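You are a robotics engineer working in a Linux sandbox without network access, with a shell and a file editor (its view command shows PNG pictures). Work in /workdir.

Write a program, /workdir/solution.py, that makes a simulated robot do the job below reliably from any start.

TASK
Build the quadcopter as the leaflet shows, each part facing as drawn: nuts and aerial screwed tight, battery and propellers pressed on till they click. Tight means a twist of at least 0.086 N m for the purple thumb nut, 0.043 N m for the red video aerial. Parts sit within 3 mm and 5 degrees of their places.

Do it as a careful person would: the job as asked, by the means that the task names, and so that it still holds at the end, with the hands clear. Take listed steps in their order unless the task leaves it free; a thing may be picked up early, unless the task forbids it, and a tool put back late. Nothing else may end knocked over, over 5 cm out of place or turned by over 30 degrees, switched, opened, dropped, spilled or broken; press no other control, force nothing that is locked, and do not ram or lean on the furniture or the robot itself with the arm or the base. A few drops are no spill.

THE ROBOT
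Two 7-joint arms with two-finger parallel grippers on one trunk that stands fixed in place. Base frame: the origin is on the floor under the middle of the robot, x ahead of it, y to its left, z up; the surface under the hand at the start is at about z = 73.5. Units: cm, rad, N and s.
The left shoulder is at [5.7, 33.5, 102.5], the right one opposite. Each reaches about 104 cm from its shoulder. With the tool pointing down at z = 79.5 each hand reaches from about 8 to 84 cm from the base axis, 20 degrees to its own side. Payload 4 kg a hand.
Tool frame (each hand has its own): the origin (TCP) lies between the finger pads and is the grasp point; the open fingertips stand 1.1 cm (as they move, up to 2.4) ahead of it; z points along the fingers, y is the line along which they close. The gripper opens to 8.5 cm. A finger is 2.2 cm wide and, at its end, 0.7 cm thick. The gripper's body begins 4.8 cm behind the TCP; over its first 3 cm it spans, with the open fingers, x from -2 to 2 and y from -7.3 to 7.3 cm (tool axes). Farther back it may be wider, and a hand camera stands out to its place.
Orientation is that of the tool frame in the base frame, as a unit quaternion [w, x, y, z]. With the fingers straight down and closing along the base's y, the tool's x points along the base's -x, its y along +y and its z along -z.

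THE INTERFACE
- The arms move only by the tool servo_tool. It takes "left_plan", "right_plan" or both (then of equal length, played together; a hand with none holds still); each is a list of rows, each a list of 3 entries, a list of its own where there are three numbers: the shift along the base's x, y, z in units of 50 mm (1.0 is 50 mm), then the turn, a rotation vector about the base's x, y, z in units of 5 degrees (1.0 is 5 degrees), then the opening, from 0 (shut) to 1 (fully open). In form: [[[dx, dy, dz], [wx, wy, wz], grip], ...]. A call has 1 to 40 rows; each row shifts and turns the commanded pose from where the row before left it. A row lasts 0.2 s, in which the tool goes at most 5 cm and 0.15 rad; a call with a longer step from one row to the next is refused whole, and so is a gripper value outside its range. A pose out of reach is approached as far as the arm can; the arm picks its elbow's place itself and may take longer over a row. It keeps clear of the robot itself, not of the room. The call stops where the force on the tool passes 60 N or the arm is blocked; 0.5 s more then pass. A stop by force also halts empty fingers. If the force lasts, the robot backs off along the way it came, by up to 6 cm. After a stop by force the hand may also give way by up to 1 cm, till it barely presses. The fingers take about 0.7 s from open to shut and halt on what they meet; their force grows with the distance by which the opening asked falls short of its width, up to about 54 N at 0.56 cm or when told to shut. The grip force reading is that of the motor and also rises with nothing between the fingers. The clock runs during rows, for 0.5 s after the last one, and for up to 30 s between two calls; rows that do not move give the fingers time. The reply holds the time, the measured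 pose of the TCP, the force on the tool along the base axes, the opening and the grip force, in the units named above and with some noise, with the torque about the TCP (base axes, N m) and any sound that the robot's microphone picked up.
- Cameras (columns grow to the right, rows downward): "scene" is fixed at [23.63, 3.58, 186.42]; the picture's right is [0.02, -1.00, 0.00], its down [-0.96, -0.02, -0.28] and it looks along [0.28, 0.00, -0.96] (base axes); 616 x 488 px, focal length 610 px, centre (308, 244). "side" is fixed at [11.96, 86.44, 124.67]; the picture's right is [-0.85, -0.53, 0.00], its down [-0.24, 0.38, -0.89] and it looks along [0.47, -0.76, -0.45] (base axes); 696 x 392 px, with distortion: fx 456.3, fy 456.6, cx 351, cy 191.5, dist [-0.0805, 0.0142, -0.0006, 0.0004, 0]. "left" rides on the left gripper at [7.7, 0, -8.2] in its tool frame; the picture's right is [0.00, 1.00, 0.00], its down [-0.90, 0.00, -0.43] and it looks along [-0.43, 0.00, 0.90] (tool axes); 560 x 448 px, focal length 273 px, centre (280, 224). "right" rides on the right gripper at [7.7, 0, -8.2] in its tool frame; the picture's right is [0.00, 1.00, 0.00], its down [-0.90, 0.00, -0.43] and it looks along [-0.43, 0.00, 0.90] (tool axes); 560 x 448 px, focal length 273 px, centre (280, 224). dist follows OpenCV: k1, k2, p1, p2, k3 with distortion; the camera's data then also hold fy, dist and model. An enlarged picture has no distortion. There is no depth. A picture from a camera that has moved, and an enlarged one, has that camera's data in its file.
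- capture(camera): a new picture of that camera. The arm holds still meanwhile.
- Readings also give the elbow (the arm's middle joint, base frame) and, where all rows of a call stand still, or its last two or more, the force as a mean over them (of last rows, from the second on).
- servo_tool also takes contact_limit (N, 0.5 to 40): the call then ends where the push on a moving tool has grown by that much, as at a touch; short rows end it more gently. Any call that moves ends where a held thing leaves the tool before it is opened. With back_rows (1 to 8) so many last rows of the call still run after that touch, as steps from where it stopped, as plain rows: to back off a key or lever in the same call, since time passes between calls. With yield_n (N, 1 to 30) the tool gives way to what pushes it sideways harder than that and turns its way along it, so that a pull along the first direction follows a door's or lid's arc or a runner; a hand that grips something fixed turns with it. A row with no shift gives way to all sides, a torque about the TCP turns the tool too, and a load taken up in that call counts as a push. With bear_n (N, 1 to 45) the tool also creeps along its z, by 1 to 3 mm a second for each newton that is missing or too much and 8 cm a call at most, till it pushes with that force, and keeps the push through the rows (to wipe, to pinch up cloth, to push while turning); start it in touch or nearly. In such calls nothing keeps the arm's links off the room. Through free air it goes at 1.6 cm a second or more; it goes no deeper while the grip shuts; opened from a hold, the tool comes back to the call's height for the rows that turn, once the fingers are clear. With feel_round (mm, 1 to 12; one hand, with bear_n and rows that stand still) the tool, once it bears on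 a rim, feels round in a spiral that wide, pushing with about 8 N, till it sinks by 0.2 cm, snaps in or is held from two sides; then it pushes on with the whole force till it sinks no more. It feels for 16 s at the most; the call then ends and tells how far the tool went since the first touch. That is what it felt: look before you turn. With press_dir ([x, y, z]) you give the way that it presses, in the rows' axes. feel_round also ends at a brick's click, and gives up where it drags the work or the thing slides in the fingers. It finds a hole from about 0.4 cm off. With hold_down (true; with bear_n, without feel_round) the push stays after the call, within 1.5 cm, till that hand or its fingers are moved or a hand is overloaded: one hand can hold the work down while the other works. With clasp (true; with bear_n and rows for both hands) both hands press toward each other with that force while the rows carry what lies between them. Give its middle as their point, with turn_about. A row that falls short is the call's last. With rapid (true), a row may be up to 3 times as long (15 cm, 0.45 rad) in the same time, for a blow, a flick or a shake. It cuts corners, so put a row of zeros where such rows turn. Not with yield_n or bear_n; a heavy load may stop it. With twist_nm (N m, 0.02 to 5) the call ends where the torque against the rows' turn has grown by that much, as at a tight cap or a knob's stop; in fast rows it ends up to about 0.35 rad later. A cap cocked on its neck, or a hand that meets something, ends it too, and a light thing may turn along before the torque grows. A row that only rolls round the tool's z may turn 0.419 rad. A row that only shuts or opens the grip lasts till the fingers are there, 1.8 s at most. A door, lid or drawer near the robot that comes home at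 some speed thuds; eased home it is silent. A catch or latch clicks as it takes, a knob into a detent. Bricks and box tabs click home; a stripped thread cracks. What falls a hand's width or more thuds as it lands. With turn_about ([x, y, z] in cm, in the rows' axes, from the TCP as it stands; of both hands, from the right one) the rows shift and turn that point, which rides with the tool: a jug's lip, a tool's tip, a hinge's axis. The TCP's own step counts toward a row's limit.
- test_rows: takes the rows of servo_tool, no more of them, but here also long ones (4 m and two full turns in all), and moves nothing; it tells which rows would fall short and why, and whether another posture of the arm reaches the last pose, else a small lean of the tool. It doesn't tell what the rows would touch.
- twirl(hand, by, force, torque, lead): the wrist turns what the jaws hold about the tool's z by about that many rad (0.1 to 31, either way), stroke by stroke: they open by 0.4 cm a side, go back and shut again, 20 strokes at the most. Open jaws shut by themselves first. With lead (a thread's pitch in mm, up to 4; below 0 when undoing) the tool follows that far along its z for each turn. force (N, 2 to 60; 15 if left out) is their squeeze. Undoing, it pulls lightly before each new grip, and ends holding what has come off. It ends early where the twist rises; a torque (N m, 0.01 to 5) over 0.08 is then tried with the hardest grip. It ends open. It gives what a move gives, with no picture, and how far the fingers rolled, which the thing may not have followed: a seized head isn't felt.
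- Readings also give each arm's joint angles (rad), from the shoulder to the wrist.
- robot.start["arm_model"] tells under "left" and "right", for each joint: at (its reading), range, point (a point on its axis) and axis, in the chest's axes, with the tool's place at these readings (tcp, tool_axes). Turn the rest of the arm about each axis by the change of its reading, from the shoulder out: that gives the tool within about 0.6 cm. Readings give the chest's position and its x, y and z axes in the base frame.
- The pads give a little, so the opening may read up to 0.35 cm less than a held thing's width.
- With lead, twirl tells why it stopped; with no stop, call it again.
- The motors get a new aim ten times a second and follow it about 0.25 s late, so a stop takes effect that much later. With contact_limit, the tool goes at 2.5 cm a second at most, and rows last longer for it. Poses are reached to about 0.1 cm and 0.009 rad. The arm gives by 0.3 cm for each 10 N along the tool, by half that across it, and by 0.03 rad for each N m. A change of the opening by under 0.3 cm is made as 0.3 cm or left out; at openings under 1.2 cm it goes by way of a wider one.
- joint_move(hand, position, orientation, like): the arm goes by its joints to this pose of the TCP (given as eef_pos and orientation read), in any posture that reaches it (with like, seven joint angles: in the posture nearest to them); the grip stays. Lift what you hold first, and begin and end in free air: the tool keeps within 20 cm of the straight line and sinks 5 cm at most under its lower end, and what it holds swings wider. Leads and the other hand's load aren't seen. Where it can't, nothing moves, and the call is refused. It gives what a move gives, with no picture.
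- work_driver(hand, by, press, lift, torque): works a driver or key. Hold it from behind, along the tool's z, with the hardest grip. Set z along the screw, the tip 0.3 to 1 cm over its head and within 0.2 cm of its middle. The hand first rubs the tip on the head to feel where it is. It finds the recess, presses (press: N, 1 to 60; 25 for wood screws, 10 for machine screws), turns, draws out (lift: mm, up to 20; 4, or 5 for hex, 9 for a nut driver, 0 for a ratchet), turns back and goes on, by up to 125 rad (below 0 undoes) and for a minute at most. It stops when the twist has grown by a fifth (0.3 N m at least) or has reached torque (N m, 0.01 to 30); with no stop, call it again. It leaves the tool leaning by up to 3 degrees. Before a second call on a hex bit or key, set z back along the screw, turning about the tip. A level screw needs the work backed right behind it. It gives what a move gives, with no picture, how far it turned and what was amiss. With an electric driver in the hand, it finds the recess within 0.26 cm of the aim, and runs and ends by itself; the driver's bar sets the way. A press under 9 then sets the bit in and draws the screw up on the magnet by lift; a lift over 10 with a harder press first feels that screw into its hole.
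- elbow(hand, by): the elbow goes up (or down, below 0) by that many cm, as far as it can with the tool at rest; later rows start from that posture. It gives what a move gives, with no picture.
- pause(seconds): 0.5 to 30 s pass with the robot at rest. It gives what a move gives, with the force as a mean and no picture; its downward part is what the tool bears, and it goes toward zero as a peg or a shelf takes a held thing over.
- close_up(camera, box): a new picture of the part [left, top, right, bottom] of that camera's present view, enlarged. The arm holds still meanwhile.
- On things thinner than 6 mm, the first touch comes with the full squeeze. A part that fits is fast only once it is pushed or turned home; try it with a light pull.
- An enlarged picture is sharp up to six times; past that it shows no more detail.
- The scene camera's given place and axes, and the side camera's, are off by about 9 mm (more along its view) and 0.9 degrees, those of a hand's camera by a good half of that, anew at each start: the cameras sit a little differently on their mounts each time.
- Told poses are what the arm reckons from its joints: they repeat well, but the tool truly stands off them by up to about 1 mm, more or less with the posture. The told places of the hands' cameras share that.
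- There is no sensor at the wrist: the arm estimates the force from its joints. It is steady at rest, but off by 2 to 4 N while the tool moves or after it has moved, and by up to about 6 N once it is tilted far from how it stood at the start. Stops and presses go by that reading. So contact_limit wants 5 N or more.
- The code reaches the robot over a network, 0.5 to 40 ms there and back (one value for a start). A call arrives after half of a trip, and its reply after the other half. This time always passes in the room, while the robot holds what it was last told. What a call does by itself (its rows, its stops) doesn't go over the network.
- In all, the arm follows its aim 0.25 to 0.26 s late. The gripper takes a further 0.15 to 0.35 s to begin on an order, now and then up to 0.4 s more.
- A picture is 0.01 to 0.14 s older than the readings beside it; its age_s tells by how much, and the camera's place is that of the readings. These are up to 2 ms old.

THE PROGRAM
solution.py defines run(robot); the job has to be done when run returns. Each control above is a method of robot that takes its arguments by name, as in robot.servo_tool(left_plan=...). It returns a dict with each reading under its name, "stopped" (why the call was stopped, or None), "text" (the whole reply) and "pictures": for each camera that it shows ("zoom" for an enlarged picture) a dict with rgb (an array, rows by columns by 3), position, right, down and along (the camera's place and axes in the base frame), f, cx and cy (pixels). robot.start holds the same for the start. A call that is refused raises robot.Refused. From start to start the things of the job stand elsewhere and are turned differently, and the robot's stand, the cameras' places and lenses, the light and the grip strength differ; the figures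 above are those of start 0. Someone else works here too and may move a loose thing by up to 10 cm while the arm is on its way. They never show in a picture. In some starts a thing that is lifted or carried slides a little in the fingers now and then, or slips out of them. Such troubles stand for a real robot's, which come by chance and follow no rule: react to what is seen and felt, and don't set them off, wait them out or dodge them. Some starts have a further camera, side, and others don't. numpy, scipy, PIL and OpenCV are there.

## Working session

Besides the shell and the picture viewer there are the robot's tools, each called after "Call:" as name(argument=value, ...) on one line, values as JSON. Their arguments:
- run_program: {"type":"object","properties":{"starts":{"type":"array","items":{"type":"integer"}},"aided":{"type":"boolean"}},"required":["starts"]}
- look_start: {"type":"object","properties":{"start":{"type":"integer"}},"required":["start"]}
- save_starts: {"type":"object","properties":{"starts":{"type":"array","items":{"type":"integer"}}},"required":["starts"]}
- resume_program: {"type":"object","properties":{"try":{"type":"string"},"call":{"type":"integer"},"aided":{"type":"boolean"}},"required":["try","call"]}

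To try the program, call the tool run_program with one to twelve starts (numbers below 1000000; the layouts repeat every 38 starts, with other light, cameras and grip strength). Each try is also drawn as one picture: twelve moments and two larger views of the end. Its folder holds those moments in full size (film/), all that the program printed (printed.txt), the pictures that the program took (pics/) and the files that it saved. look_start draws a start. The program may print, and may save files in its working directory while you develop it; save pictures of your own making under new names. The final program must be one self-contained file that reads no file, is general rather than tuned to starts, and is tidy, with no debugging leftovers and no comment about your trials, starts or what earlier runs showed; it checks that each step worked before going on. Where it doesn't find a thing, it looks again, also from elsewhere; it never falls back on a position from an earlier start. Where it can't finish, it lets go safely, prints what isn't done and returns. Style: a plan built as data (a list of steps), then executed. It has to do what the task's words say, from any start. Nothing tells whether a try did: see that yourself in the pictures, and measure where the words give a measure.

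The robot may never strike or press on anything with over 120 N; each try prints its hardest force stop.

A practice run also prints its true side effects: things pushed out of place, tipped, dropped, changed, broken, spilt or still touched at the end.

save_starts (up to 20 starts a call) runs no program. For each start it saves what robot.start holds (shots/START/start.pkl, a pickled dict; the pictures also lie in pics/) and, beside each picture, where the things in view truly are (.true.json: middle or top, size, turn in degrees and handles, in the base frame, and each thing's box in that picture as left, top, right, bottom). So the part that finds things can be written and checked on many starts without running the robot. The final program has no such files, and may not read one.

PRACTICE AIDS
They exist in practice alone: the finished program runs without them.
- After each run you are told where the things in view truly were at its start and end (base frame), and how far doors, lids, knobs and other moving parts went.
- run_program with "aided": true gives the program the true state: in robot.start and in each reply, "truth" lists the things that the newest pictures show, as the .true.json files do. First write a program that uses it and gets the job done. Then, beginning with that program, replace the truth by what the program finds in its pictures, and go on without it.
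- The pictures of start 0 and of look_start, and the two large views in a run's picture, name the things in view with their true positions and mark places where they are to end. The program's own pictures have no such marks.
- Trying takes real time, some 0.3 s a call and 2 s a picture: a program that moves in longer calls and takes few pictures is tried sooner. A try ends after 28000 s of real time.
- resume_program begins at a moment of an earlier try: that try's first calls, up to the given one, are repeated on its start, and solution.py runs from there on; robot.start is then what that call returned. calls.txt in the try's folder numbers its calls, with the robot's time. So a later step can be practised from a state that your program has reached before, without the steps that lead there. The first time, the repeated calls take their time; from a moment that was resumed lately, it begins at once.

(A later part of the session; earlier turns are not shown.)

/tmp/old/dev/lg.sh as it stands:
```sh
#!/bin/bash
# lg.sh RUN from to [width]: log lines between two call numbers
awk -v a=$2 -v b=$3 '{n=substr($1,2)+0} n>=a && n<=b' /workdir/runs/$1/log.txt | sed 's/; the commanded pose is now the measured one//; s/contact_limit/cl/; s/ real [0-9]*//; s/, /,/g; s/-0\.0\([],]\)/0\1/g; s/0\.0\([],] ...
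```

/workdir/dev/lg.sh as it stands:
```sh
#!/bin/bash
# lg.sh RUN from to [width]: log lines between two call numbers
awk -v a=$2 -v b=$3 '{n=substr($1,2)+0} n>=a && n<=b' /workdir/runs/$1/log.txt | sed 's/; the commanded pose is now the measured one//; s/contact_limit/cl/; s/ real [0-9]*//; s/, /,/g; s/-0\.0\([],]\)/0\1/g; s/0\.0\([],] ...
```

Call:
run_program(starts=[240,242,243,244,245,247,248,249,251,252,254,255])

```text
start 240: the program ran to its end; ended at 1058 s after 574 calls; force stops 0; side effects: none; picture: runs/058_start240/film.png
truly, at the start (base frame, cm): drone bottom plate middle [54.3, -10.0, 76.2], turned -90.0 degrees; blue motor driver board middle [41.4, -1.7, 74.1], turned 172.0 degrees; purple flight controller middle [69.5, -17.2, 74.1], turned -39.0 degrees; small drone camera middle [62.4, -34.8, 74.8], turned 140.0 degrees; drone top plate middle [41.7, 33.7, 74.1], turned 154.0 degrees; red motor arm middle [38.1, 14.7, 76.0], turned 88.0 degrees; red motor arm middle [68.4, 0.1, 76.0], turned 9.0 degrees; white motor arm middle [46.9, 17.3, 76.0], turned -4.0 degrees; white motor arm middle [56.4, 3.9, 76.0], turned -94.0 degrees; purple thumb nut middle [46.5, 3.2, 74.4], turned 5.0 degrees; purple thumb nut middle [31.2, 13.4, 74.4], turned 135.0 degrees; purple thumb nut middle [64.7, 32.1, 74.4], turned -151.0 degrees; purple thumb nut middle [51.7, 10.7, 74.4], turned 91.0 degrees; red video aerial middle [35.1, -2.3, 74.3], turned 85.0 degrees; grey flight battery middle [53.1, -53.6, 75.0], turned -174.0 degrees; yellow propeller middle [41.5, -27.8, 74.6], turned 42.0 degrees
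truly, at the end (base frame, cm): drone bottom plate middle [53.8, -3.9, 76.2], turned -92.0 degrees; blue motor driver board middle [54.9, -3.9, 75.0], turned -92.0 degrees; purple flight controller middle [54.0, -3.8, 76.0], turned -92.0 degrees; small drone camera middle [47.0, -3.7, 75.7], turned -91.0 degrees; drone top plate middle [53.8, -3.9, 78.1], turned -92.0 degrees; red motor arm middle [47.4, -10.1, 76.0], turned -137.0 degrees; red motor arm middle [47.7, 2.6, 76.0], turned 134.0 degrees; white motor arm middle [60.2, -10.4, 76.0], turned -45.0 degrees; white motor arm middle [60.5, 2.4, 76.0], turned 45.0 degrees; purple thumb nut middle [50.7, -0.4, 79.0], turned -105.0 degrees; purple thumb nut middle [50.5, -7.2, 79.0], turned 31.0 degrees; purple thumb nut middle [57.5, -0.6, 79.0], turned 88.0 degrees; purple thumb nut middle [57.3, -7.4, 79.0], turned -29.0 degrees; red video aerial middle [60.4, -4.0, 81.7], turned -174.0 degrees; grey flight battery middle [54.0, -3.9, 79.3], turned -91.0 degrees; yellow propeller middle [63.1, -11.3, 78.8], turned 74.0 degrees
The quadcopter is built.

start 242: the program ran to its end; ended at 793 s after 487 calls; force stops 0; side effects: none; picture: runs/058_start242/film.png
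truly, at the start (base frame, cm): drone bottom plate middle [55.9, -1.7, 76.2], turned -84.0 degrees; blue motor driver board middle [39.7, 19.8, 74.1], turned -87.0 degrees; purple flight controller middle [33.4, -2.2, 74.1], turned -103.0 degrees; small drone camera middle [47.0, 13.5, 74.8], turned -166.0 degrees; drone top plate middle [44.4, 48.6, 74.1], turned 120.0 degrees; red motor arm middle [59.6, 25.8, 76.0], turned -87.0 degrees; red motor arm middle [67.0, 13.4, 76.0], turned -77.0 degrees; white motor arm middle [49.5, 21.0, 76.0], turned 29.0 degrees; white motor arm middle [56.6, 10.0, 76.0], turned 155.0 degrees; purple thumb nut middle [61.7, 42.8, 74.4], turned -95.0 degrees; purple thumb nut middle [68.4, 51.3, 74.4], turned 62.0 degrees; purple thumb nut middle [68.7, 42.2, 74.4], turned -34.0 degrees; purple thumb nut middle [71.3, 26.3, 74.4], turned -155.0 degrees; red video aerial middle [64.8, 51.9, 74.3], turned -12.0 degrees; grey flight battery middle [56.2, -12.7, 75.0], turned 70.0 degrees; yellow propeller middle [37.1, -14.7, 74.6], turned 138.0 degrees
truly, at the end (base frame, cm): drone bottom plate middle [52.2, 0.4, 76.2], turned -70.0 degrees; blue motor driver board middle [53.1, 0.8, 75.0], turned -70.0 degrees; purple flight controller middle [52.3, 0.5, 76.0], turned -70.0 degrees; small drone camera middle [45.7, -1.9, 75.7], turned -70.0 degrees; drone top plate middle [52.2, 0.4, 78.1], turned -70.0 degrees; red motor arm middle [48.4, -7.7, 76.0], turned -115.0 degrees; red motor arm middle [44.1, 4.2, 76.0], turned 157.0 degrees; white motor arm middle [60.4, -3.4, 76.0], turned -27.0 degrees; white motor arm middle [56.1, 8.7, 76.0], turned 65.0 degrees; purple thumb nut middle [48.0, 2.5, 79.0], turned 177.0 degrees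; purple thumb nut middle [54.4, 4.8, 79.0], turned -65.0 degrees; purple thumb nut middle [50.3, -3.9, 79.0], turned -146.0 degrees; purple thumb nut middle [56.6, -1.6, 79.0], turned 77.0 degrees; red video aerial middle [58.3, 2.6, 81.7], turned 156.0 degrees; grey flight battery middle [52.3, 0.5, 79.3], turned -70.0 degrees; yellow propeller middle [39.5, 6.2, 78.8], turned 157.0 degrees
The quadcopter is built.

start 243: the program ran to its end; ended at 1044 s after 602 calls; force stops 0; side effects: none; picture: runs/058_start243/film.png
truly, at the start (base frame, cm): drone bottom plate middle [69.1, 9.0, 76.2], turned -96.0 degrees; blue motor driver board middle [55.6, 8.6, 74.1], turned 149.0 degrees; purple flight controller middle [45.2, 2.9, 74.1], turned 91.0 degrees; small drone camera middle [65.3, -13.2, 74.8], turned 94.0 degrees; drone top plate middle [52.6, 41.0, 74.1], turned 153.0 degrees; red motor arm middle [60.4, 26.6, 76.0], turned -25.0 degrees; red motor arm middle [75.1, 51.6, 76.0], turned 34.0 degrees; white motor arm middle [55.2, -6.5, 76.0], turned -15.0 degrees; white motor arm middle [79.9, 35.0, 76.0], turned -161.0 degrees; purple thumb nut middle [47.7, 13.9, 74.4], turned -55.0 degrees; purple thumb nut middle [55.6, 1.0, 74.4], turned 144.0 degrees; purple thumb nut middle [62.4, 19.7, 74.4], turned -146.0 degrees; purple thumb nut middle [69.2, 18.6, 74.4], turned 48.0 degrees; red video aerial middle [86.9, 30.5, 74.3], turned 0.0 degrees; grey flight battery middle [76.5, -6.2, 75.0], turned 115.0 degrees; yellow propeller middle [53.0, -27.1, 74.6], turned -135.0 degrees
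truly, at the end (base frame, cm): drone bottom plate middle [60.6, -26.1, 76.2], turned -97.0 degrees; blue motor driver board middle [61.6, -26.2, 75.0], turned -97.0 degrees; purple flight controller middle [60.8, -26.1, 76.0], turned -97.0 degrees; small drone camera middle [53.8, -25.2, 75.7], turned -97.0 degrees; drone top plate middle [60.6, -26.1, 78.1], turned -97.0 degrees; red motor arm middle [53.5, -31.6, 76.0], turned -144.0 degrees; red motor arm middle [55.0, -19.0, 76.0], turned 130.0 degrees; white motor arm middle [66.2, -33.3, 76.0], turned -53.0 degrees; white motor arm middle [67.8, -20.5, 76.0], turned 39.0 degrees; purple thumb nut middle [57.8, -22.3, 79.0], turned -170.0 degrees; purple thumb nut middle [56.9, -29.1, 79.0], turned 19.0 degrees; purple thumb nut middle [64.5, -23.2, 79.0], turned 70.0 degrees; purple thumb nut middle [63.7, -29.9, 79.0], turned -55.0 degrees; red video aerial middle [67.1, -26.9, 81.7], turned 13.0 degrees; grey flight battery middle [60.7, -26.1, 79.3], turned -97.0 degrees; yellow propeller middle [66.8, -36.2, 78.8], turned -173.0 degrees
The quadcopter is built.

start 244: the program ran to its end; ended at 919 s after 543 calls; force stops 0; side effects: none; picture: runs/058_start244/film.png
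truly, at the start (base frame, cm): drone bottom plate middle [54.3, -5.0, 76.2], turned -90.0 degrees; blue motor driver board middle [65.1, 8.7, 74.1], turned -74.0 degrees; purple flight controller middle [56.6, 20.6, 74.1], turned 161.0 degrees; small drone camera middle [35.7, -16.9, 74.8], turned -162.0 degrees; drone top plate middle [45.9, 41.9, 74.1], turned 70.0 degrees; red motor arm middle [41.7, -5.4, 76.0], turned 94.0 degrees; red motor arm middle [72.6, -1.6, 76.0], turned -122.0 degrees; white motor arm middle [49.0, 9.1, 76.0], turned -11.0 degrees; white motor arm middle [56.3, 29.9, 76.0], turned -3.0 degrees; purple thumb nut middle [37.8, 22.5, 74.4], turned 157.0 degrees; purple thumb nut middle [39.7, 12.9, 74.4], turned 111.0 degrees; purple thumb nut middle [42.4, 2.4, 74.4], turned 39.0 degrees; purple thumb nut middle [54.9, 3.7, 74.4], turned -82.0 degrees; red video aerial middle [71.9, 25.8, 74.3], turned -174.0 degrees; grey flight battery middle [69.9, -13.4, 75.0], turned 153.0 degrees; yellow propeller middle [40.8, -28.8, 74.6], turned -59.0 degrees
truly, at the end (base frame, cm): drone bottom plate middle [52.3, -6.1, 76.2], turned -91.0 degrees; blue motor driver board middle [53.2, -6.2, 75.0], turned -91.0 degrees; purple flight controller middle [52.5, -6.1, 76.0], turned -91.0 degrees; small drone camera middle [45.4, -6.0, 75.7], turned -91.0 degrees; drone top plate middle [52.3, -6.1, 78.1], turned -91.0 degrees; red motor arm middle [45.9, -12.4, 76.0], turned -137.0 degrees; red motor arm middle [46.1, 0.3, 76.0], turned 135.0 degrees; white motor arm middle [58.7, -12.7, 76.0], turned -47.0 degrees; white motor arm middle [58.9, 0.2, 76.0], turned 46.0 degrees; purple thumb nut middle [55.9, -2.8, 79.0], turned 41.0 degrees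; purple thumb nut middle [49.0, -9.5, 79.0], turned -26.0 degrees; purple thumb nut middle [55.8, -9.6, 79.0], turned -74.0 degrees; purple thumb nut middle [49.1, -2.7, 79.0], turned 150.0 degrees; red video aerial middle [58.8, -6.3, 81.7], turned -163.0 degrees; grey flight battery middle [52.4, -6.1, 79.3], turned -92.0 degrees; yellow propeller middle [62.1, -16.4, 78.8], turned -48.0 degrees
The quadcopter is built.

start 245: the program ran to its end; ended at 980 s after 588 calls; force stops 0; side effects: none; picture: runs/058_start245/film.png
truly, at the start (base frame, cm): drone bottom plate middle [70.0, -2.8, 76.2], turned 178.0 degrees; blue motor driver board middle [42.4, 0.5, 74.1], turned 62.0 degrees; purple flight controller middle [51.0, 1.2, 74.1], turned -120.0 degrees; small drone camera middle [40.3, 28.2, 74.8], turned 161.0 degrees; drone top plate middle [48.1, 41.6, 74.1], turned 81.0 degrees; red motor arm middle [48.3, 28.5, 76.0], turned 116.0 degrees; red motor arm middle [58.9, 24.9, 76.0], turned 87.0 degrees; white motor arm middle [50.7, 9.3, 76.0], turned 172.0 degrees; white motor arm middle [82.2, 30.3, 76.0], turned 124.0 degrees; purple thumb nut middle [67.1, 17.9, 74.4], turned -20.0 degrees; purple thumb nut middle [69.2, 36.1, 74.4], turned -62.0 degrees; purple thumb nut middle [70.0, 12.0, 74.4], turned 134.0 degrees; purple thumb nut middle [80.2, 7.8, 74.4], turned 42.0 degrees; red video aerial middle [59.6, 41.5, 74.3], turned -164.0 degrees; grey flight battery middle [78.5, -26.8, 75.0], turned 169.0 degrees; yellow propeller middle [45.7, -21.7, 74.6], turned -62.0 degrees
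truly, at the end (base frame, cm): drone bottom plate middle [52.6, -3.4, 76.2], turned 178.0 degrees; blue motor driver board middle [52.6, -4.4, 75.0], turned 178.0 degrees; purple flight controller middle [52.7, -3.6, 76.0], turned 178.0 degrees; small drone camera middle [52.9, 3.4, 75.7], turned 178.0 degrees; drone top plate middle [52.6, -3.4, 78.1], turned 178.0 degrees; red motor arm middle [46.4, 3.0, 76.0], turned 135.0 degrees; red motor arm middle [59.3, 2.6, 76.0], turned 43.0 degrees; white motor arm middle [46.0, -9.7, 76.0], turned -137.0 degrees; white motor arm middle [58.8, -10.2, 76.0], turned -47.0 degrees; purple thumb nut middle [49.4, 0.0, 79.0], turned -139.0 degrees; purple thumb nut middle [56.2, -0.3, 79.0], turned 143.0 degrees; purple thumb nut middle [49.1, -6.8, 79.0], turned 11.0 degrees; purple thumb nut middle [55.9, -7.1, 79.0], turned -49.0 degrees; red video aerial middle [52.4, -10.0, 81.7], turned 144.0 degrees; grey flight battery middle [52.6, -3.6, 79.3], turned 178.0 degrees; yellow propeller middle [62.1, 3.5, 78.8], turned -77.0 degrees
The quadcopter is built.

start 247: the program ran to its end; ended at 1009 s after 579 calls; force stops 0; side effects: none; picture: runs/058_start247/film.png
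truly, at the start (base frame, cm): drone bottom plate middle [69.4, 5.0, 76.2], turned -90.0 degrees; blue motor driver board middle [70.1, -14.8, 74.1], turned 37.0 degrees; purple flight controller middle [55.0, 2.6, 74.1], turned -76.0 degrees; small drone camera middle [69.6, -7.4, 74.8], turned 10.0 degrees; drone top plate middle [71.1, 51.5, 74.1], turned -21.0 degrees; red motor arm middle [61.7, 30.1, 76.0], turned -91.0 degrees; red motor arm middle [84.2, 19.9, 76.0], turned -164.0 degrees; white motor arm middle [55.2, 44.0, 76.0], turned 23.0 degrees; white motor arm middle [68.5, 18.1, 76.0], turned -142.0 degrees; purple thumb nut middle [56.5, 56.0, 74.4], turned 38.0 degrees; purple thumb nut middle [57.2, 26.3, 74.4], turned 63.0 degrees; purple thumb nut middle [76.5, 39.8, 74.4], turned -52.0 degrees; purple thumb nut middle [83.7, 42.5, 74.4], turned 150.0 degrees; red video aerial middle [67.8, 30.8, 74.3], turned -135.0 degrees; grey flight battery middle [53.0, -5.7, 75.0], turned -123.0 degrees; yellow propeller middle [56.6, -17.4, 74.6], turned -65.0 degrees
truly, at the end (base frame, cm): drone bottom plate middle [61.9, 23.8, 76.2], turned -92.0 degrees; blue motor driver board middle [62.9, 23.7, 75.0], turned -92.0 degrees; purple flight controller middle [62.1, 23.7, 76.0], turned -92.0 degrees; small drone camera middle [55.1, 23.9, 75.7], turned -92.0 degrees; drone top plate middle [62.0, 23.8, 78.1], turned -92.0 degrees; red motor arm middle [55.5, 17.5, 76.0], turned -137.0 degrees; red motor arm middle [55.8, 30.2, 76.0], turned 135.0 degrees; white motor arm middle [68.4, 17.3, 76.0], turned -45.0 degrees; white motor arm middle [68.6, 30.0, 76.0], turned 44.0 degrees; purple thumb nut middle [58.6, 20.5, 79.0], turned -67.0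 degrees; purple thumb nut middle [58.8, 27.2, 79.0], turned -58.0 degrees; purple thumb nut middle [65.4, 20.3, 79.0], turned -170.0 degrees; purple thumb nut middle [65.6, 27.0, 79.0], turned 69.0 degrees; red video aerial middle [68.5, 23.6, 81.7], turned 175.0 degrees; grey flight battery middle [62.1, 23.7, 79.3], turned -92.0 degrees; yellow propeller middle [53.0, 31.2, 78.8], turned -104.0 degrees
The quadcopter is built.

start 248: the program ran to its end; ended at 1351 s after 762 calls; force stops 0; side effects: none; picture: runs/058_start248/film.png
truly, at the start (base frame, cm): drone bottom plate middle [44.3, -5.0, 76.2], turned -90.0 degrees; blue motor driver board middle [46.2, 4.7, 74.1], turned 98.0 degrees; purple flight controller middle [25.9, -7.9, 74.1], turned -54.0 degrees; small drone camera middle [32.1, 2.1, 74.8], turned -17.0 degrees; drone top plate middle [29.7, 35.4, 74.1], turned -11.0 degrees; red motor arm middle [31.9, 11.5, 76.0], turned 86.0 degrees; red motor arm middle [61.9, -6.7, 76.0], turned -118.0 degrees; white motor arm middle [54.3, 10.4, 76.0], turned 79.0 degrees; white motor arm middle [75.4, 28.8, 76.0], turned -25.0 degrees; purple thumb nut middle [43.6, 35.9, 74.4], turned 12.0 degrees; purple thumb nut middle [38.8, 7.6, 74.4], turned -40.0 degrees; purple thumb nut middle [25.7, 20.6, 74.4], turned -50.0 degrees; purple thumb nut middle [61.0, 36.7, 74.4], turned 63.0 degrees; red video aerial middle [38.4, 16.0, 74.3], turned 157.0 degrees; grey flight battery middle [65.5, -32.5, 75.0], turned -26.0 degrees; yellow propeller middle [33.2, -20.2, 74.6], turned -147.0 degrees
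truly, at the end (base frame, cm): drone bottom plate middle [48.1, -7.4, 76.2], turned -93.0 degrees; blue motor driver board middle [49.1, -7.5, 75.0], turned -93.0 degrees; purple flight controller middle [48.3, -7.5, 76.0], turned -93.0 degrees; small drone camera middle [41.3, -7.1, 75.7], turned -93.0 degrees; drone top plate middle [48.1, -7.5, 78.1], turned -93.0 degrees; red motor arm middle [42.1, -0.8, 76.0], turned 134.0 degrees; red motor arm middle [41.6, -13.6, 76.0], turned -136.0 degrees; white motor arm middle [54.3, -14.2, 76.0], turned -48.0 degrees; white motor arm middle [54.9, -1.4, 76.0], turned 43.0 degrees; purple thumb nut middle [45.0, -3.9, 79.0], turned -105.0 degrees; purple thumb nut middle [51.5, -11.0, 79.0], turned -163.0 degrees; purple thumb nut middle [51.8, -4.2, 79.0], turned 124.0 degrees; purple thumb nut middle [44.7, -10.7, 79.0], turned -70.0 degrees; red video aerial middle [54.6, -7.8, 81.7], turned -24.0 degrees; grey flight battery middle [48.2, -7.5, 79.3], turned -93.0 degrees; yellow propeller middle [55.1, -17.1, 78.8], turned -168.0 degrees
The quadcopter is built.

start 249: the program ran to its end; ended at 1253 s after 721 calls; force stops 0; side effects: none; picture: runs/058_start249/film.png
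truly, at the start (base frame, cm): drone bottom plate middle [57.2, -15.8, 76.2], turned 84.0 degrees; blue motor driver board middle [39.1, 1.2, 74.1], turned -111.0 degrees; purple flight controller middle [70.3, -6.4, 74.1], turned -158.0 degrees; small drone camera middle [36.7, -19.0, 74.8], turned -27.0 degrees; drone top plate middle [42.4, 34.8, 74.1], turned -166.0 degrees; red motor arm middle [55.4, -3.5, 76.0], turned -170.0 degrees; red motor arm middle [56.4, 27.1, 76.0], turned 106.0 degrees; white motor arm middle [52.6, 14.3, 76.0], turned -71.0 degrees; white motor arm middle [68.2, 6.3, 76.0], turned -132.0 degrees; purple thumb nut middle [76.4, 18.4, 74.4], turned -171.0 degrees; purple thumb nut middle [45.8, 21.3, 74.4], turned -168.0 degrees; purple thumb nut middle [63.4, 25.1, 74.4], turned -30.0 degrees; purple thumb nut middle [56.6, 41.1, 74.4], turned -151.0 degrees; red video aerial middle [69.9, 27.4, 74.3], turned -160.0 degrees; grey flight battery middle [67.1, -36.4, 75.0], turned 11.0 degrees; yellow propeller middle [41.8, -31.2, 74.6], turned -68.0 degrees
truly, at the end (base frame, cm): drone bottom plate middle [50.5, -8.3, 76.2], turned 67.0 degrees; blue motor driver board middle [49.6, -7.9, 75.0], turned 67.0 degrees; purple flight controller middle [50.3, -8.2, 76.0], turned 67.0 degrees; small drone camera middle [56.8, -11.0, 75.7], turned 67.0 degrees; drone top plate middle [50.5, -8.3, 78.1], turned 67.0 degrees; red motor arm middle [53.7, -16.6, 76.0], turned -68.0 degrees; red motor arm middle [58.7, -4.8, 76.0], turned 24.0 degrees; white motor arm middle [47.0, 0.1, 76.0], turned 112.0 degrees; white motor arm middle [41.9, -11.7, 76.0], turned -157.0 degrees; purple thumb nut middle [45.9, -10.0, 79.0], turned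 100.0 degrees; purple thumb nut middle [48.6, -3.8, 79.0], turned 80.0 degrees; purple thumb nut middle [54.8, -6.5, 79.0], turned -150.0 degrees; purple thumb nut middle [52.1, -12.7, 79.0], turned 87.0 degrees; red video aerial middle [44.5, -5.7, 81.7], turned -159.0 degrees; grey flight battery middle [50.4, -8.2, 79.3], turned 67.0 degrees; yellow propeller middle [47.2, 3.2, 78.8], turned -7.0 degrees
The quadcopter is built.

start 251: the program ran to its end; ended at 1146 s after 651 calls; force stops 0; side effects: none; picture: runs/058_start251/film.png
truly, at the start (base frame, cm): drone bottom plate middle [65.0, 15.7, 76.2], turned -58.0 degrees; blue motor driver board middle [35.5, 9.9, 74.1], turned -4.0 degrees; purple flight controller middle [37.7, 2.3, 74.1], turned 13.0 degrees; small drone camera middle [65.1, -5.6, 74.8], turned -23.0 degrees; drone top plate middle [47.5, 52.1, 74.1], turned -167.0 degrees; red motor arm middle [36.6, 22.1, 76.0], turned -75.0 degrees; red motor arm middle [48.2, 14.7, 76.0], turned -175.0 degrees; white motor arm middle [53.7, 37.9, 76.0], turned -10.0 degrees; white motor arm middle [52.8, 30.4, 76.0], turned -2.0 degrees; purple thumb nut middle [75.0, 34.1, 74.4], turned -55.0 degrees; purple thumb nut middle [44.7, 25.1, 74.4], turned 158.0 degrees; purple thumb nut middle [46.1, 21.3, 74.4], turned 43.0 degrees; purple thumb nut middle [61.6, 39.9, 74.4], turned 27.0 degrees; red video aerial middle [39.6, 33.5, 74.3], turned 80.0 degrees; grey flight battery middle [71.5, -4.4, 75.0], turned -180.0 degrees; yellow propeller middle [55.2, -2.8, 74.6], turned -98.0 degrees
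truly, at the end (base frame, cm): drone bottom plate middle [49.6, 0.4, 76.2], turned -96.0 degrees; blue motor driver board middle [50.6, 0.3, 75.0], turned -96.0 degrees; purple flight controller middle [49.7, 0.4, 76.0], turned -96.0 degrees; small drone camera middle [42.8, 1.1, 75.7], turned -96.0 degrees; drone top plate middle [49.6, 0.4, 78.1], turned -96.0 degrees; red motor arm middle [44.0, 7.3, 76.0], turned 131.0 degrees; red motor arm middle [42.8, -5.4, 76.0], turned -139.0 degrees; white motor arm middle [55.5, -6.6, 76.0], turned -50.0 degrees; white motor arm middle [56.8, 6.1, 76.0], turned 40.0 degrees; purple thumb nut middle [53.5, 3.4, 79.0], turned -151.0 degrees; purple thumb nut middle [46.0, -2.6, 79.0], turned 50.0 degrees; purple thumb nut middle [46.8, 4.1, 79.0], turned -79.0 degrees; purple thumb nut middle [52.8, -3.4, 79.0], turned -87.0 degrees; red video aerial middle [56.1, -0.4, 81.7], turned -90.0 degrees; grey flight battery middle [49.8, 0.4, 79.3], turned -96.0 degrees; yellow propeller middle [41.3, 8.5, 78.8], turned -108.0 degrees
The quadcopter is built.

start 252: the program ran to its end; ended at 1122 s after 628 calls; force stops 0; side effects: none; picture: runs/058_start252/film.png
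truly, at the start (base frame, cm): drone bottom plate middle [67.3, 9.2, 76.2], turned 76.0 degrees; blue motor driver board middle [54.6, -2.5, 74.1], turned -88.0 degrees; purple flight controller middle [42.3, 6.3, 74.1], turned -147.0 degrees; small drone camera middle [48.9, 7.7, 74.8], turned -51.0 degrees; drone top plate middle [58.3, 57.1, 74.1], turned 32.0 degrees; red motor arm middle [41.2, 17.8, 76.0], turned 113.0 degrees; red motor arm middle [72.7, 23.4, 76.0], turned 123.0 degrees; white motor arm middle [44.2, 30.3, 76.0], turned -80.0 degrees; white motor arm middle [62.4, 26.8, 76.0], turned 60.0 degrees; purple thumb nut middle [45.6, 53.0, 74.4], turned -5.0 degrees; purple thumb nut middle [65.1, 42.5, 74.4], turned 88.0 degrees; purple thumb nut middle [55.6, 38.6, 74.4], turned 3.0 degrees; purple thumb nut middle [71.3, 54.1, 74.4], turned 40.0 degrees; red video aerial middle [38.5, 42.1, 74.3], turned 170.0 degrees; grey flight battery middle [75.7, -15.9, 75.0], turned -53.0 degrees; yellow propeller middle [45.6, -17.8, 74.6], turned -60.0 degrees
truly, at the end (base frame, cm): drone bottom plate middle [58.5, 11.6, 76.2], turned 91.0 degrees; blue motor driver board middle [57.5, 11.6, 75.0], turned 91.0 degrees; purple flight controller middle [58.3, 11.6, 76.0], turned 91.0 degrees; small drone camera middle [65.3, 11.8, 75.7], turned 91.0 degrees; drone top plate middle [58.5, 11.6, 78.1], turned 91.0 degrees; red motor arm middle [64.5, 18.2, 76.0], turned 48.0 degrees; red motor arm middle [64.9, 5.4, 76.0], turned -43.0 degrees; white motor arm middle [52.0, 5.2, 76.0], turned -134.0 degrees; white motor arm middle [51.9, 18.0, 76.0], turned 134.0 degrees; purple thumb nut middle [61.8, 8.3, 79.0], turned -122.0 degrees; purple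 thumb nut middle [55.0, 8.2, 79.0], turned -78.0 degrees; purple thumb nut middle [61.7, 15.1, 79.0], turned -110.0 degrees; purple thumb nut middle [54.9, 15.0, 79.0], turned -80.0 degrees; red video aerial middle [51.9, 11.5, 81.7], turned 174.0 degrees; grey flight battery middle [58.3, 11.6, 79.3], turned 91.0 degrees; yellow propeller middle [68.5, 2.0, 78.8], turned -43.0 degrees
The quadcopter is built.

start 254: the program ran to its end; ended at 842 s after 493 calls; force stops 0; side effects: none; picture: runs/058_start254/film.png
truly, at the start (base frame, cm): drone bottom plate middle [70.9, -6.7, 76.2], turned -118.0 degrees; blue motor driver board middle [48.5, 4.2, 74.1], turned 153.0 degrees; purple flight controller middle [42.8, -14.0, 74.1], turned 174.0 degrees; small drone camera middle [41.4, 7.4, 74.8], turned 71.0 degrees; drone top plate middle [50.6, 36.1, 74.1], turned -164.0 degrees; red motor arm middle [44.9, 17.2, 76.0], turned 88.0 degrees; red motor arm middle [65.0, 29.8, 76.0], turned -75.0 degrees; white motor arm middle [53.2, 20.2, 76.0], turned 99.0 degrees; white motor arm middle [80.8, 28.9, 76.0], turned -55.0 degrees; purple thumb nut middle [65.8, 10.6, 74.4], turned 154.0 degrees; purple thumb nut middle [50.7, -7.8, 74.4], turned -43.0 degrees; purple thumb nut middle [57.8, -3.6, 74.4], turned 126.0 degrees; purple thumb nut middle [65.2, 38.2, 74.4], turned 127.0 degrees; red video aerial middle [47.1, -2.8, 74.3], turned 59.0 degrees; grey flight battery middle [49.9, -14.6, 75.0], turned 6.0 degrees; yellow propeller middle [46.6, -34.1, 74.6], turned -176.0 degrees
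truly, at the end (base frame, cm): drone bottom plate middle [54.1, -29.6, 76.2], turned -148.0 degrees; blue motor driver board middle [54.7, -30.4, 75.0], turned -148.0 degrees; purple flight controller middle [54.2, -29.7, 76.0], turned -148.0 degrees; small drone camera middle [50.5, -23.7, 75.7], turned -149.0 degrees; drone top plate middle [54.1, -29.6, 78.1], turned -148.0 degrees; red motor arm middle [45.4, -27.7, 76.0], turned 169.0 degrees; red motor arm middle [56.3, -20.9, 76.0], turned 76.0 degrees; white motor arm middle [52.0, -38.4, 76.0], turned -106.0 degrees; white motor arm middle [62.9, -31.9, 76.0], turned -15.0 degrees; purple thumb nut middle [53.1, -34.4, 79.0], turned 139.0 degrees; purple thumb nut middle [55.3, -25.0, 79.0], turned -165.0 degrees; purple thumb nut middle [49.5, -28.6, 79.0], turned 16.0 degrees; purple thumb nut middle [58.9, -30.8, 79.0], turned 4.0 degrees; red video aerial middle [57.6, -35.1, 81.7], turned -165.0 degrees; grey flight battery middle [54.2, -29.7, 79.3], turned -149.0 degrees; yellow propeller middle [50.0, -40.7, 78.8], turned 134.0 degrees
The quadcopter is built.

start 255: the program ran to its end; ended at 1132 s after 607 calls; force stops 0; side effects: none; picture: runs/058_start255/film.png
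truly, at the start (base frame, cm): drone bottom plate middle [58.7, 7.3, 76.2], turned 150.0 degrees; blue motor driver board middle [45.5, 15.5, 74.1], turned 8.0 degrees; purple flight controller middle [59.8, -10.0, 74.1], turned 169.0 degrees; small drone camera middle [33.6, -0.9, 74.8], turned -37.0 degrees; drone top plate middle [49.3, 42.6, 74.1], turned -78.0 degrees; red motor arm middle [33.7, 26.6, 76.0], turned -97.0 degrees; red motor arm middle [42.3, 1.6, 76.0], turned 79.0 degrees; white motor arm middle [50.4, 25.4, 76.0], turned -100.0 degrees; white motor arm middle [78.8, 29.7, 76.0], turned -9.0 degrees; purple thumb nut middle [33.2, 46.6, 74.4], turned -132.0 degrees; purple thumb nut middle [63.4, 21.5, 74.4], turned 160.0 degrees; purple thumb nut middle [36.9, 6.2, 74.4], turned -58.0 degrees; purple thumb nut middle [29.6, 18.3, 74.4], turned -136.0 degrees; red video aerial middle [54.0, 49.7, 74.3], turned 77.0 degrees; grey flight battery middle [63.9, -23.9, 75.0], turned -79.0 degrees; yellow propeller middle [36.8, -15.8, 74.6], turned -179.0 degrees
truly, at the end (base frame, cm): drone bottom plate middle [44.5, -14.1, 76.2], turned 119.0 degrees; blue motor driver board middle [43.7, -14.6, 75.0], turned 119.0 degrees; purple flight controller middle [44.4, -14.2, 76.0], turned 119.0 degrees; small drone camera middle [50.5, -10.7, 75.7], turned 119.0 degrees; drone top plate middle [44.5, -14.1, 78.1], turned 119.0 degrees; red motor arm middle [53.1, -16.6, 76.0], turned -15.0 degrees; red motor arm middle [46.8, -5.5, 76.0], turned 74.0 degrees; white motor arm middle [35.7, -11.8, 76.0], turned 165.0 degrees; white motor arm middle [41.9, -22.9, 76.0], turned -105.0 degrees; purple thumb nut middle [43.1, -18.8, 79.0], turned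 104.0 degrees; purple thumb nut middle [39.8, -12.9, 79.0], turned 33.0 degrees; purple thumb nut middle [45.7, -9.6, 79.0], turned 178.0 degrees; purple thumb nut middle [49.0, -15.5, 79.0], turned 103.0 degrees; red video aerial middle [38.8, -17.3, 81.7], turned 167.0 degrees; grey flight battery middle [44.4, -14.2, 79.3], turned 119.0 degrees; yellow propeller middle [55.3, -18.6, 78.8], turned -136.0 degrees
The quadcopter is built.
```

```bash
cd /workdir; grep TROUBLE runs/058_*/log.txt | sed 's/runs.058_start//; s/.log.txt//' | cut -c1-200
```

```text
240:[131] TROUBLE the camera is not where it was
240:[226] TROUBLE the white arm is not where it was
240:[311] TROUBLE the top plate slipped out of the fingers
244:[127] TROUBLE the flight controller is not where it was
245:[119] TROUBLE the driver board has slid in the fingers
245:[285] TROUBLE the white arm has slid in the fingers
248:[248] TROUBLE the white arm slipped out of the fingers
248:[415] TROUBLE the thumb nut slipped out of the fingers
248:[518] TROUBLE the battery has slid in the fingers
248:[567] TROUBLE the battery has slid in the fingers
248:[700] TROUBLE the blue propeller has slid in the fingers
249:[215] TROUBLE the top plate has slid in the fingers
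249:[264] TROUBLE the top plate has slid in the fingers
249:[313] TROUBLE the top plate has slid in the fingers
249:[362] TROUBLE the top plate has slid in the fingers
249:[497] TROUBLE the thumb nut slipped out of the fingers
251:[91] TROUBLE the bottom plate has shifted in the fingers
251:[93] TROUBLE the bottom plate slipped out of the fingers
251:[279] TROUBLE the top plate has slid in the fingers
251:[327] TROUBLE the top plate has shifted in the fingers
251:[329] TROUBLE the top plate slipped out of the fingers
251:[381] TROUBLE the top plate has slid in the fingers
252:[216] TROUBLE the top plate has slid in the fingers
252:[303] TROUBLE the thumb nut slipped out of the fingers
255:[79] TROUBLE the blue propeller slipped out of the fingers
255:[207] TROUBLE the flight controller has shifted in the fingers
255:[209] TROUBLE the flight controller slipped out of the fingers
```

```bash
cd /workdir; dev/lg.sh 058_start249 205 222 200; echo ...; dev/lg.sh 058_start249 252 266 200 | grep -v WORLD; echo ...; dev/lg.sh 058_start249 396 420 200 | grep -v WORLD; cat src/k_look.py | sed -n '/def measure_grasp/,$p'
```

```text
[205] l 2  t346 p[41.4,-11.88,81.41] e[-0.03,-0.01,-0.02] w2.08 F[0.9,-0.7,-3.1]
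[205] > measure
[206]   fit#206 measure_drone drone score 0.91 n602 d[-0.07,0.08,-0.01] rot[0,0,-0.2]
[206]   fit#206 measure white arm score 0.98 n826 d[0.04,0,-0.12] rot[0.3,0,0.3]
[206] < seated rear right arm [-0.03,0.02,-0.12] tilt 0.3 yaw 0.3
[206] STATE mount rear right arm
[206] > mount top plate
[206] > take top plate[42.3,34.8,74.1] left lean0/0 open5.7 cost0.14
[207] l 17  t351 p[42.39,34.7,80.68] e[0.03,0.06,-0.01] w6.73 F[1.4,-2.0,-1.9]
[208]   fit#208 spot top plate score 0.95 n1164 d[0.06,-0.04,0] rot[0,0,0]
[209] l 2  t352 p[42.3,34.59,78.71] e[-0.06,0.05,0.03] w5.71 F[0.7,-0.8,-0.3]
[210] l 3 {'cl': 8} t354 p[42.43,34.6,76.13] e[-0.02,0.06,-0.01] w5.71 F[1.0,0.5,1.2]
[211] l 1  t356 p[42.42,34.59,76.15] e[-0.03,0.05,0.01] w4.16 F[1.8,1.2,0.8]
[212]   fit#212 measure_grasp top plate score 0.92 n888 d[0.03,0,-0.01] rot[0,0,0]
[213] l 1  t356 p[42.45,34.5,77.65] e[-0.03,-0.03,0.03] w4.16 F[0.7,-0.5,-3.2]
[213] < take 1.0
[214] l 21  t361 p[49.98,-8.06,82.46] e[-0.05,0.08,-0.06] w4.16 F[1.3,-0.1,-0.1]
[214] > line_up
[215]   fit#215 measure_load top plate score 0.52 n844 d[0.05,-0.08,-0.03] rot[0.4,0.8,0.8]
[215]   fit#215 measure_load top plate score 0.93 n937 d[0.04,-0.02,-0.47] rot[-0.7,-1.9,0.2]
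[215] TROUBLE the top plate has slid in the fingers
[215] > let_go left
[216] l 1  t362 p[49.97,-8.1,84.05] e[-0.05,0.02,-0.02] w4.16 F[0,0.9,-1.9]
[217] l 22  t368 p[42.44,34.63,78.69] e[-0.07,0.07,0.04] w4.16 F[-0.1,-0.8,-1.9]
[217] > lower left  
[218] l 1  t368 p[42.47,34.58,78.63] e[-0.05,0.07,-0.02] w4.16 F[-1.7,0.8,-2.3]
[219] l 18 {'cl': 6} t371 p[42.51,34.52,76.91] e[0,0,0] w4.16 F[0,0.8,0.3] stopped in row 11 (left hand): the force on the tool changed by as much as was asked; the commanded pose now lies on the row'
[219] < lower 0.779
[219] > lower left  
[220] l 1  t372 p[42.43,34.59,76.91] e[-0.03,0.01,0] w4.16 F[0.1,-0.5,1.1]
[221] l 9 {'cl': 6} t373 p[42.49,34.61,76.69] e[0,0,0] w4.16 F[0.6,0,-0.4] stopped in row 5 (left hand): the force on the tool changed by as much as was asked; the commanded pose now lies on the row's
[221] < lower 0.559
[222] l 1  t374 p[42.48,34.61,76.68] e[-0.01,0,-0.01] w5.64 F[0.2,-1.0,-2.8]
...
[252] r 10  t435 p[55.0,-29.98,112.15] e[-0.04,-0.03,0.02] w8.51 F[0,0.2,0.1]
[254] STATE review 
[254] > mount top plate
[254] > take top plate[42.4,34.8,74.1] left lean0/0 open5.7 cost0.32
[255] r 11  t440 p[37.98,-54.01,105.4] e[-0.06,-0.04,-0.08] w8.51 F[0.6,-0.4,0.5]
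[256] l 28  t447 p[42.35,34.78,80.75] e[0.02,0.27,0.17] w6.73 F[-0.3,0.1,-1.7]
[257]   fit#257 spot top plate score 0.95 n1166 d[0.09,-0.05,0] rot[0,0,-0.1]
[258] l 2  t448 p[42.46,34.65,78.64] e[-0.02,0.27,0.16] w5.71 F[0.5,-0.4,-0.8]
[259] l 3 {'cl': 8} t450 p[42.52,34.62,76.22] e[0,0.25,0.22] w5.71 F[1.3,0.2,0.4]
[260] l 1  t451 p[42.54,34.63,76.24] e[0.02,0.26,0.24] w4.16 F[0.5,-0.6,-0.7]
[261]   fit#261 measure_grasp top plate score 0.92 n899 d[0.04,0.01,0.02] rot[0,0,0]
[262] l 1  t452 p[42.58,34.66,77.72] e[0.04,0.27,0.21] w4.16 F[-0.9,0.1,-2.8]
[262] < take 1.0
[263] l 22  t457 p[50.01,-8.25,82.55] e[0,0.22,0.12] w4.16 F[0.2,-1.0,-0.7]
[263] > line_up
[264]   fit#264 measure_load top plate score 0.45 n869 d[0.11,-0.14,-0.04] rot[-0.9,0,0.4]
[264]   fit#264 measure_load top plate score 0.94 n958 d[0.06,-0.02,-0.59] rot[-1.0,-2.3,0.1]
[264] TROUBLE the top plate has slid in the fingers
[264] > let_go left
[265] l 1  t458 p[50.06,-8.19,84.18] e[0.04,0.28,0.23] w4.16 F[0.2,-1.3,-3.9]
[266] l 22  t464 p[42.54,34.73,78.74] e[0.02,0.37,0.22] w4.16 F[-0.4,-1.4,-1.9]
[266] > lower left  
...
[396] r 27  t715 p[55.03,-5.04,112.01] e[0.13,-0.04,0.06] w8.51 F[0.4,-1.7,-0.2]
[399] r 10  t717 p[54.98,-29.97,112.02] e[0.11,-0.02,0.08] w8.51 F[0.4,1.8,-0.1]
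[401] STATE review 
[401] > mount top plate
[401] > take top plate[42.3,34.9,74.1] left lean0/0 open5.7 cost0.32
[402] r 11  t722 p[37.98,-54.1,105.5] e[0.09,-0.12,0.08] w8.51 F[0.5,-1.0,0.7]
[403] l 28  t729 p[42.24,34.65,80.56] e[-0.12,-0.23,-0.05] w6.8 F[-0.5,-0.8,-0.2]
[404]   fit#404 spot top plate score 0.95 n1169 d[0.03,-0.06,0] rot[0,0,0]
[405] l 2  t730 p[42.35,34.72,78.64] e[-0.14,-0.16,-0.07] w5.81 F[-0.1,-1.0,-0.1]
[406] l 3 {'cl': 8} t732 p[42.4,34.7,76.17] e[-0.12,-0.12,-0.05] w5.81 F[1.4,-1.1,0.7]
[407] l 1  t733 p[42.4,34.7,76.19] e[-0.12,-0.12,-0.03] w4.16 F[1.3,-1.5,1.0]
[408]   fit#408 measure_grasp top plate score 0.92 n894 d[-0.02,-0.02,0.01] rot[0.1,0.1,0.1]
[409] l 1  t734 p[42.35,34.61,77.64] e[-0.14,-0.17,-0.05] w4.16 F[0.5,-1.4,-1.3]
[409] < take 1.0
[410] l 22  t739 p[50.06,-8.24,82.61] e[-0.14,-0.2,0] w4.16 F[-0.3,-0.9,0.4]
[410] > line_up
[411]   fit#411 measure_load top plate score 0.92 n860 d[0,0,0] rot[0,-0.1,0]
[411]   fit#411 measure_drone drone score 0.95 n348 d[0.04,-0.09,-0.01] rot[0,0,-0.4]
[412] l 1  t740 p[50.08,-8.25,81.85] e[-0.18,-0.13,-0.05] w4.16 F[1.1,0,0.3]
[413]   fit#413 measure_load top plate score 0.91 n865 d[0,0,0] rot[0,0,0]
[413]   fit#413 measure_drone drone score 0.94 n343 d[0.02,-0.01,0] rot[0,0,0]
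[414] l 1  t741 p[50.17,-8.38,81.87] e[-0.14,-0.2,-0.08] w4.16 F[-0.4,0,0.7]
[415]   fit#415 measure_load top plate score 0.92 n864 d[0,0,0] rot[0,0,0]
[415]   fit#415 measure_drone drone score 0.95 n328 d[0,0.01,-0.01] rot[0,0,0]
[415] > settle 
[415] > lower left 
[416] l 1  t742 p[50.16,-8.3,81.89] e[-0.11,-0.18,-0.06] w4.16 F[-0.4,0.1,0.5]
[417] l 15 {'cl': 8} t745 p[50.15,-8.29,80.07] e[0,0,0] w4.16 F[0.1,-0.3,1.3] stopped in row 14 (left hand): the force on the tool changed by as much as was asked; the commanded pose now lies on the r
[417] < lower 0.078
[417] < settle 0.078
[418] l 1  t746 p[50.14,-8.3,80.06] e[-0.01,-0.01,-0.01] w4.92 F[-0.4,-0.5,0]
[419] l 2  t747 p[50.11,-8.3,84.6] e[-0.03,0.01,0.03] w4.92 F[-0.5,-0.1,-2.2]
[419] > measure
[420]   fit#420 measure_drone drone score 0.91 n382 d[-0.07,0.04,-0.01] rot[0,0,0.1]
[420]   fit#420 measure top plate score 0.92 n1061 d[-0.02,0.02,0.04] rot[0.1,0.2,0]
[420] < seated top plate [-0.03,0.01,0.04] tilt 0.2 yaw -0.0
[420] STATE mount top plate
[420] > mount front left nut
[420] > take thumb nut[63.5,25.0,74.4] left lean0/0 open3.0 cost0.03
    def measure_grasp(self, hand, part, grip):
        """Measure a part that the fingers have just shut on, which may have turned it; its pose in the hand.

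        If other things hide it, it is taken to be where it was just seen.
        """
        view = hand.shoot_at(part.cloud, 0.8)
        point = apply(part.pose, grip.point)
        guesses = [about(point, turn("z", angle)) @ part.pose for angle in 2 * TURNS[:9]]
        found = best_fit(view, part.shape, guesses, self.surroundings(hand, view, part), PINCHED, 0.4)
        if found.seen < 40:
            return inverse(view.tool) @ part.pose
        return inverse(view.tool) @ found.pose if found.score > SURE else None

    def measure_load(self, hand, view):
        """Measure how the load sits in the fingers. It may have turned a little, but not slid."""
        part = hand.load
        part.pose = view.tool @ hand.load_pose
        point = apply(hand.load_pose, hand.grip.point)
        around_it = self.surroundings(hand, view, part)
        found = fit([view], part.shape, part.pose, around_it, HELD, 0.3, view.tool)
        if found.score < 0.7 or apart(part.shape, part.pose, found.pose) > 0.12:
            guesses = [view.tool @ about(point, slide) @ hand.load_pose for slide in SLIDES]
            slid = best_fit(view, part.shape, guesses, around_it, SLID, 0.6, view.tool, max(0.75, found.score))
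            found = slid if slid.score > found.score + 0.1 * (found.score > SURE) else found
        load_pose = inverse(view.tool) @ found.pose
        if found.score < SURE or np.linalg.norm(apply(load_pose, hand.grip.point) - point) > 0.2:
            raise Trouble(f"the {part.kind.name} has slid in the fingers")
        part.pose, hand.load_pose = found.pose, load_pose

    def measure_drone(self, hand, view, span):
        bench = self.bench
        point = hand.tool[:3, 3]
        guesses = [about(point, turn("z", angle)) @ bench.base.pose for angle in TURNS]
        around_it = self.surroundings(hand, view, *bench.built.values())
        found = best_fit(view, bench.drone.shape, guesses, around_it, ON_TABLE, span)
        if found.score < SURE:
            raise Trouble("the drone is not where it was")
        bench.base.pose = found.pose

    def measure_host(self, hand, view, host, span):
        """Measure the drone, and then the part of it that is to take another, as that has some play."""
        self.measure_drone(hand, view, span)
        if host is not self.bench.base:
            around_it = self.surroundings(hand, view, host)
            host.pose = fit([view], host.shape, host.pose, around_it, (0.1, 0.1, 0.01, 0.03, 0.03, 1), 0.2).pose
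```

```bash
cd /workdir; cat runs/05[1-8]_*/printed.txt | grep -E "slid in|slipped out" | sed 's/Trouble: the //' | sort | uniq -c | sort -rn; ls -d runs/05[1-8]_* | wc -l; for d in runs/05[1-8]_*; do n=$(grep -cE "top plate (has slid|slipped)" $d/printed.txt); m=$(grep -cE "(has slid|slipped)" $d/printed.txt); [ $m -gt 0 ] && echo -n "${d#runs/}:$n/$m "; done
```

```text
      2 white arm slipped out of the fingers.
      2 thumb nut slipped out of the fingers.
      1 red arm slipped out of the fingers.
      1 bottom plate slipped out of the fingers.
      1 blue propeller has slid in the fingers.
      1 battery slipped out of the fingers.
57
055_start34:0/1 055_start35:0/1 055_start36:0/3 055_start37:0/3 
```

```bash
cd /workdir; python3 dev/show.py 058_start249 212r 215r 264r 411r; grep -n "def top_plate" -A16 src/c_parts.py; grep -n "def gripper" -B8 -A25 src/c_parts.py
```

```text
33:def top_plate():
34-    return [*plate(5.7, 0, 0.28), *around([spot(STUD, 0, 0.24, 0.28, "unsure")], CORNERS),
35-            *rails(3.64, 1.2, 0.28, 0.97, (0, 180)), *rails(1.79, 1.6, 0.28, 1.28, (90, 270)),
36-            *[block(-3.2, -2.4, 0.26, 0.28, 0.29, "brass", y=y) for y in (-0.6, 0.6)],
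37-            lathe(0, 0, [(0.56, 0.28), (0.56, 0.48)], "brass", 6).moved(flat(-6.4, 0, 30)),
38-            peg(-6.4, 0.3, 0.48, 1.19, "brass", 0.2)]
39-
40-
41-def board(paint):
42-    return [block(-1.95, 1.95, 1.95, 0.72, 0.89, paint, 0.2),
43-            *around([spot(POST, 0, 0.18, 0.89), lathe(POST, 0, [(0.41, 0), (0.41, 0.72)], "steel", 12)], CORNERS),
44-            *[block(-1, 1, 0.25, 0.89, 1.11, "white", y=y) for y in (-1.7, 1.7)], block(-1, 1, 1.95, 0.4, 0.72, "unsure")]
45-
46-
47-def driver_board():
48-    fins = [block(-1.06, 1.06, 0.095, 0.89, 1.13, "steel", y=0.362 * k) for k in range(-3, 4)]
49-    capacitor = lathe(0, 0, [(0.49, 1.95), (0.49, 3.6)], "yellow").moved(shift(z=0.66) @ turn("y", -90))
111-            block(0.5, 20, 21.5, 0, 0.2, "unsure")]
112-
113-
114-def fingertip(width):
115-    """How far the fingertips stand ahead of the TCP at this opening."""
116-    return 2.4 - 5.715 * (1 - np.sqrt(1 - (width / 11.43 - 0.103) ** 2))
117-
118-
119:def gripper(width, margin=0.0):
120-    """The hand's outer form in the tool frame."""
121-    tip, half = fingertip(width), width / 2
122-
123-    def taper(*sections):
124-        return Solid([[(x, y, z) for x, y in oblong(x0 - margin, x1 + margin, y0 - margin, y1 + margin)]
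125-                      for z, x0, x1, y0, y1 in sections], "unsure")
126-
127-    finger = [taper((tip - 3.8, -1.1, 1.1, half, half + 0.75), (tip + margin, -1.1, 1.1, half, half + 0.75)),
128-              taper((tip - 3.8, -0.8, 0.8, half + 0.5, half + 1.6), (tip - 0.5, -0.8, 0.8, half + 0.5, half + 1.4)),
129-              taper((-7.8, -2, 2, 0.3, 5.8 + 0.35 * half), (tip - 5.4, -2, 2, 0.75 * half, half + 3.3),
130-                    (tip - 3.8, -1.6, 1.6, half, half + 1.8))]
131-    return [*around(finger, (0, 180)), taper((-7.8, -2, 2, -4, 4), (-4.8, -2, 2, -4, 4))]
132-
133-
134-def wrist():
135-    """What lies behind the hand, in the tool frame: the wrist and its cameras."""
136-    return [lathe(0, 0, [(4.8, -36), (4.8, -7.8)], "unsure", 8), block(3, 10.8, 1.8, -12.3, -7.3, "unsure"),
137-            block(-6.5, 0, 2.5, -12, -6.5, "unsure"), block(0, 8.5, 4.8, -21, -15, "unsure")]
138-
139-
```

```bash
cd /workdir; for d in runs/05[0-8]_*; do f=$d/log.txt; [ -f $f ] || f=$d/printed.txt; grep -hE "(TROUBLE|Trouble).*(has slid|slipped out)" $f; done | sed 's/.*[Ee]:* the \(.*\) \(has slid\|slipped\)/\1 \2/' | sort | uniq -c | sort -rn;  for d in runs/05[0-8]_*; do f=$d/log.txt; [ -f $f ] || f=$d/printed.txt; n=$(grep -cE "(TROUBLE|Trouble).*top plate (has slid|slipped)" $f); m=$(grep -cE "(TROUBLE|Trouble).*(has slid|slipped)" $f); [ $m -gt 0 ] && echo -n "${d#runs/}:$n/$m "; done
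```

```text
     11 top plate has slid in the fingers
      7 thumb nut slipped out of the fingers
      5 white arm slipped out of the fingers
      4 red arm slipped out of the fingers
      3 top plate slipped out of the fingers
      3 flight controller has slid in the fingers
      3 driver board has slid in the fingers
      3 battery has slid in the fingers
      2 yellow propeller slipped out of the fingers
      2 yellow propeller has slid in the fingers
      2 white arm slipped out of the fingers.
      2 thumb nut slipped out of the fingers.
      2 red arm has slid in the fingers
      2 blue propeller slipped out of the fingers
      2 blue propeller has slid in the fingers
      1 white arm has slid in the fingers
      1 red arm slipped out of the fingers.
      1 flight controller slipped out of the fingers
      1 driver board slipped out of the fingers
      1 camera has slid in the fingers
      1 bottom plate slipped out of the fingers.
      1 bottom plate slipped out of the fingers
      1 blue propeller has slid in the fingers.
      1 battery slipped out of the fingers.
      1 battery slipped out of the fingers
051_start155:0/1 051_start159:1/1 051_start162:1/3 051_start173:1/2 051_start177:0/1 054_start168:1/2 054_start200:0/2 054_start203:0/1 054_start206:0/2 054_start212:1/2 054_start215:0/3 054_start9:0/2 055_start34:0/1 055_start35:0/1 055_start36:0/3 055_start37:0/3 056_start203:0/3 056_start31:0/2 056_start32:0/1 056_start35:0/1 057_start107:0/2 057_start108:0/3 058_start240:1/1 058_start245:0/2 058_start248:0/5 058_start249:4/5 058_start251:3/4 058_start252:1/2 058_start255:0/2 
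```

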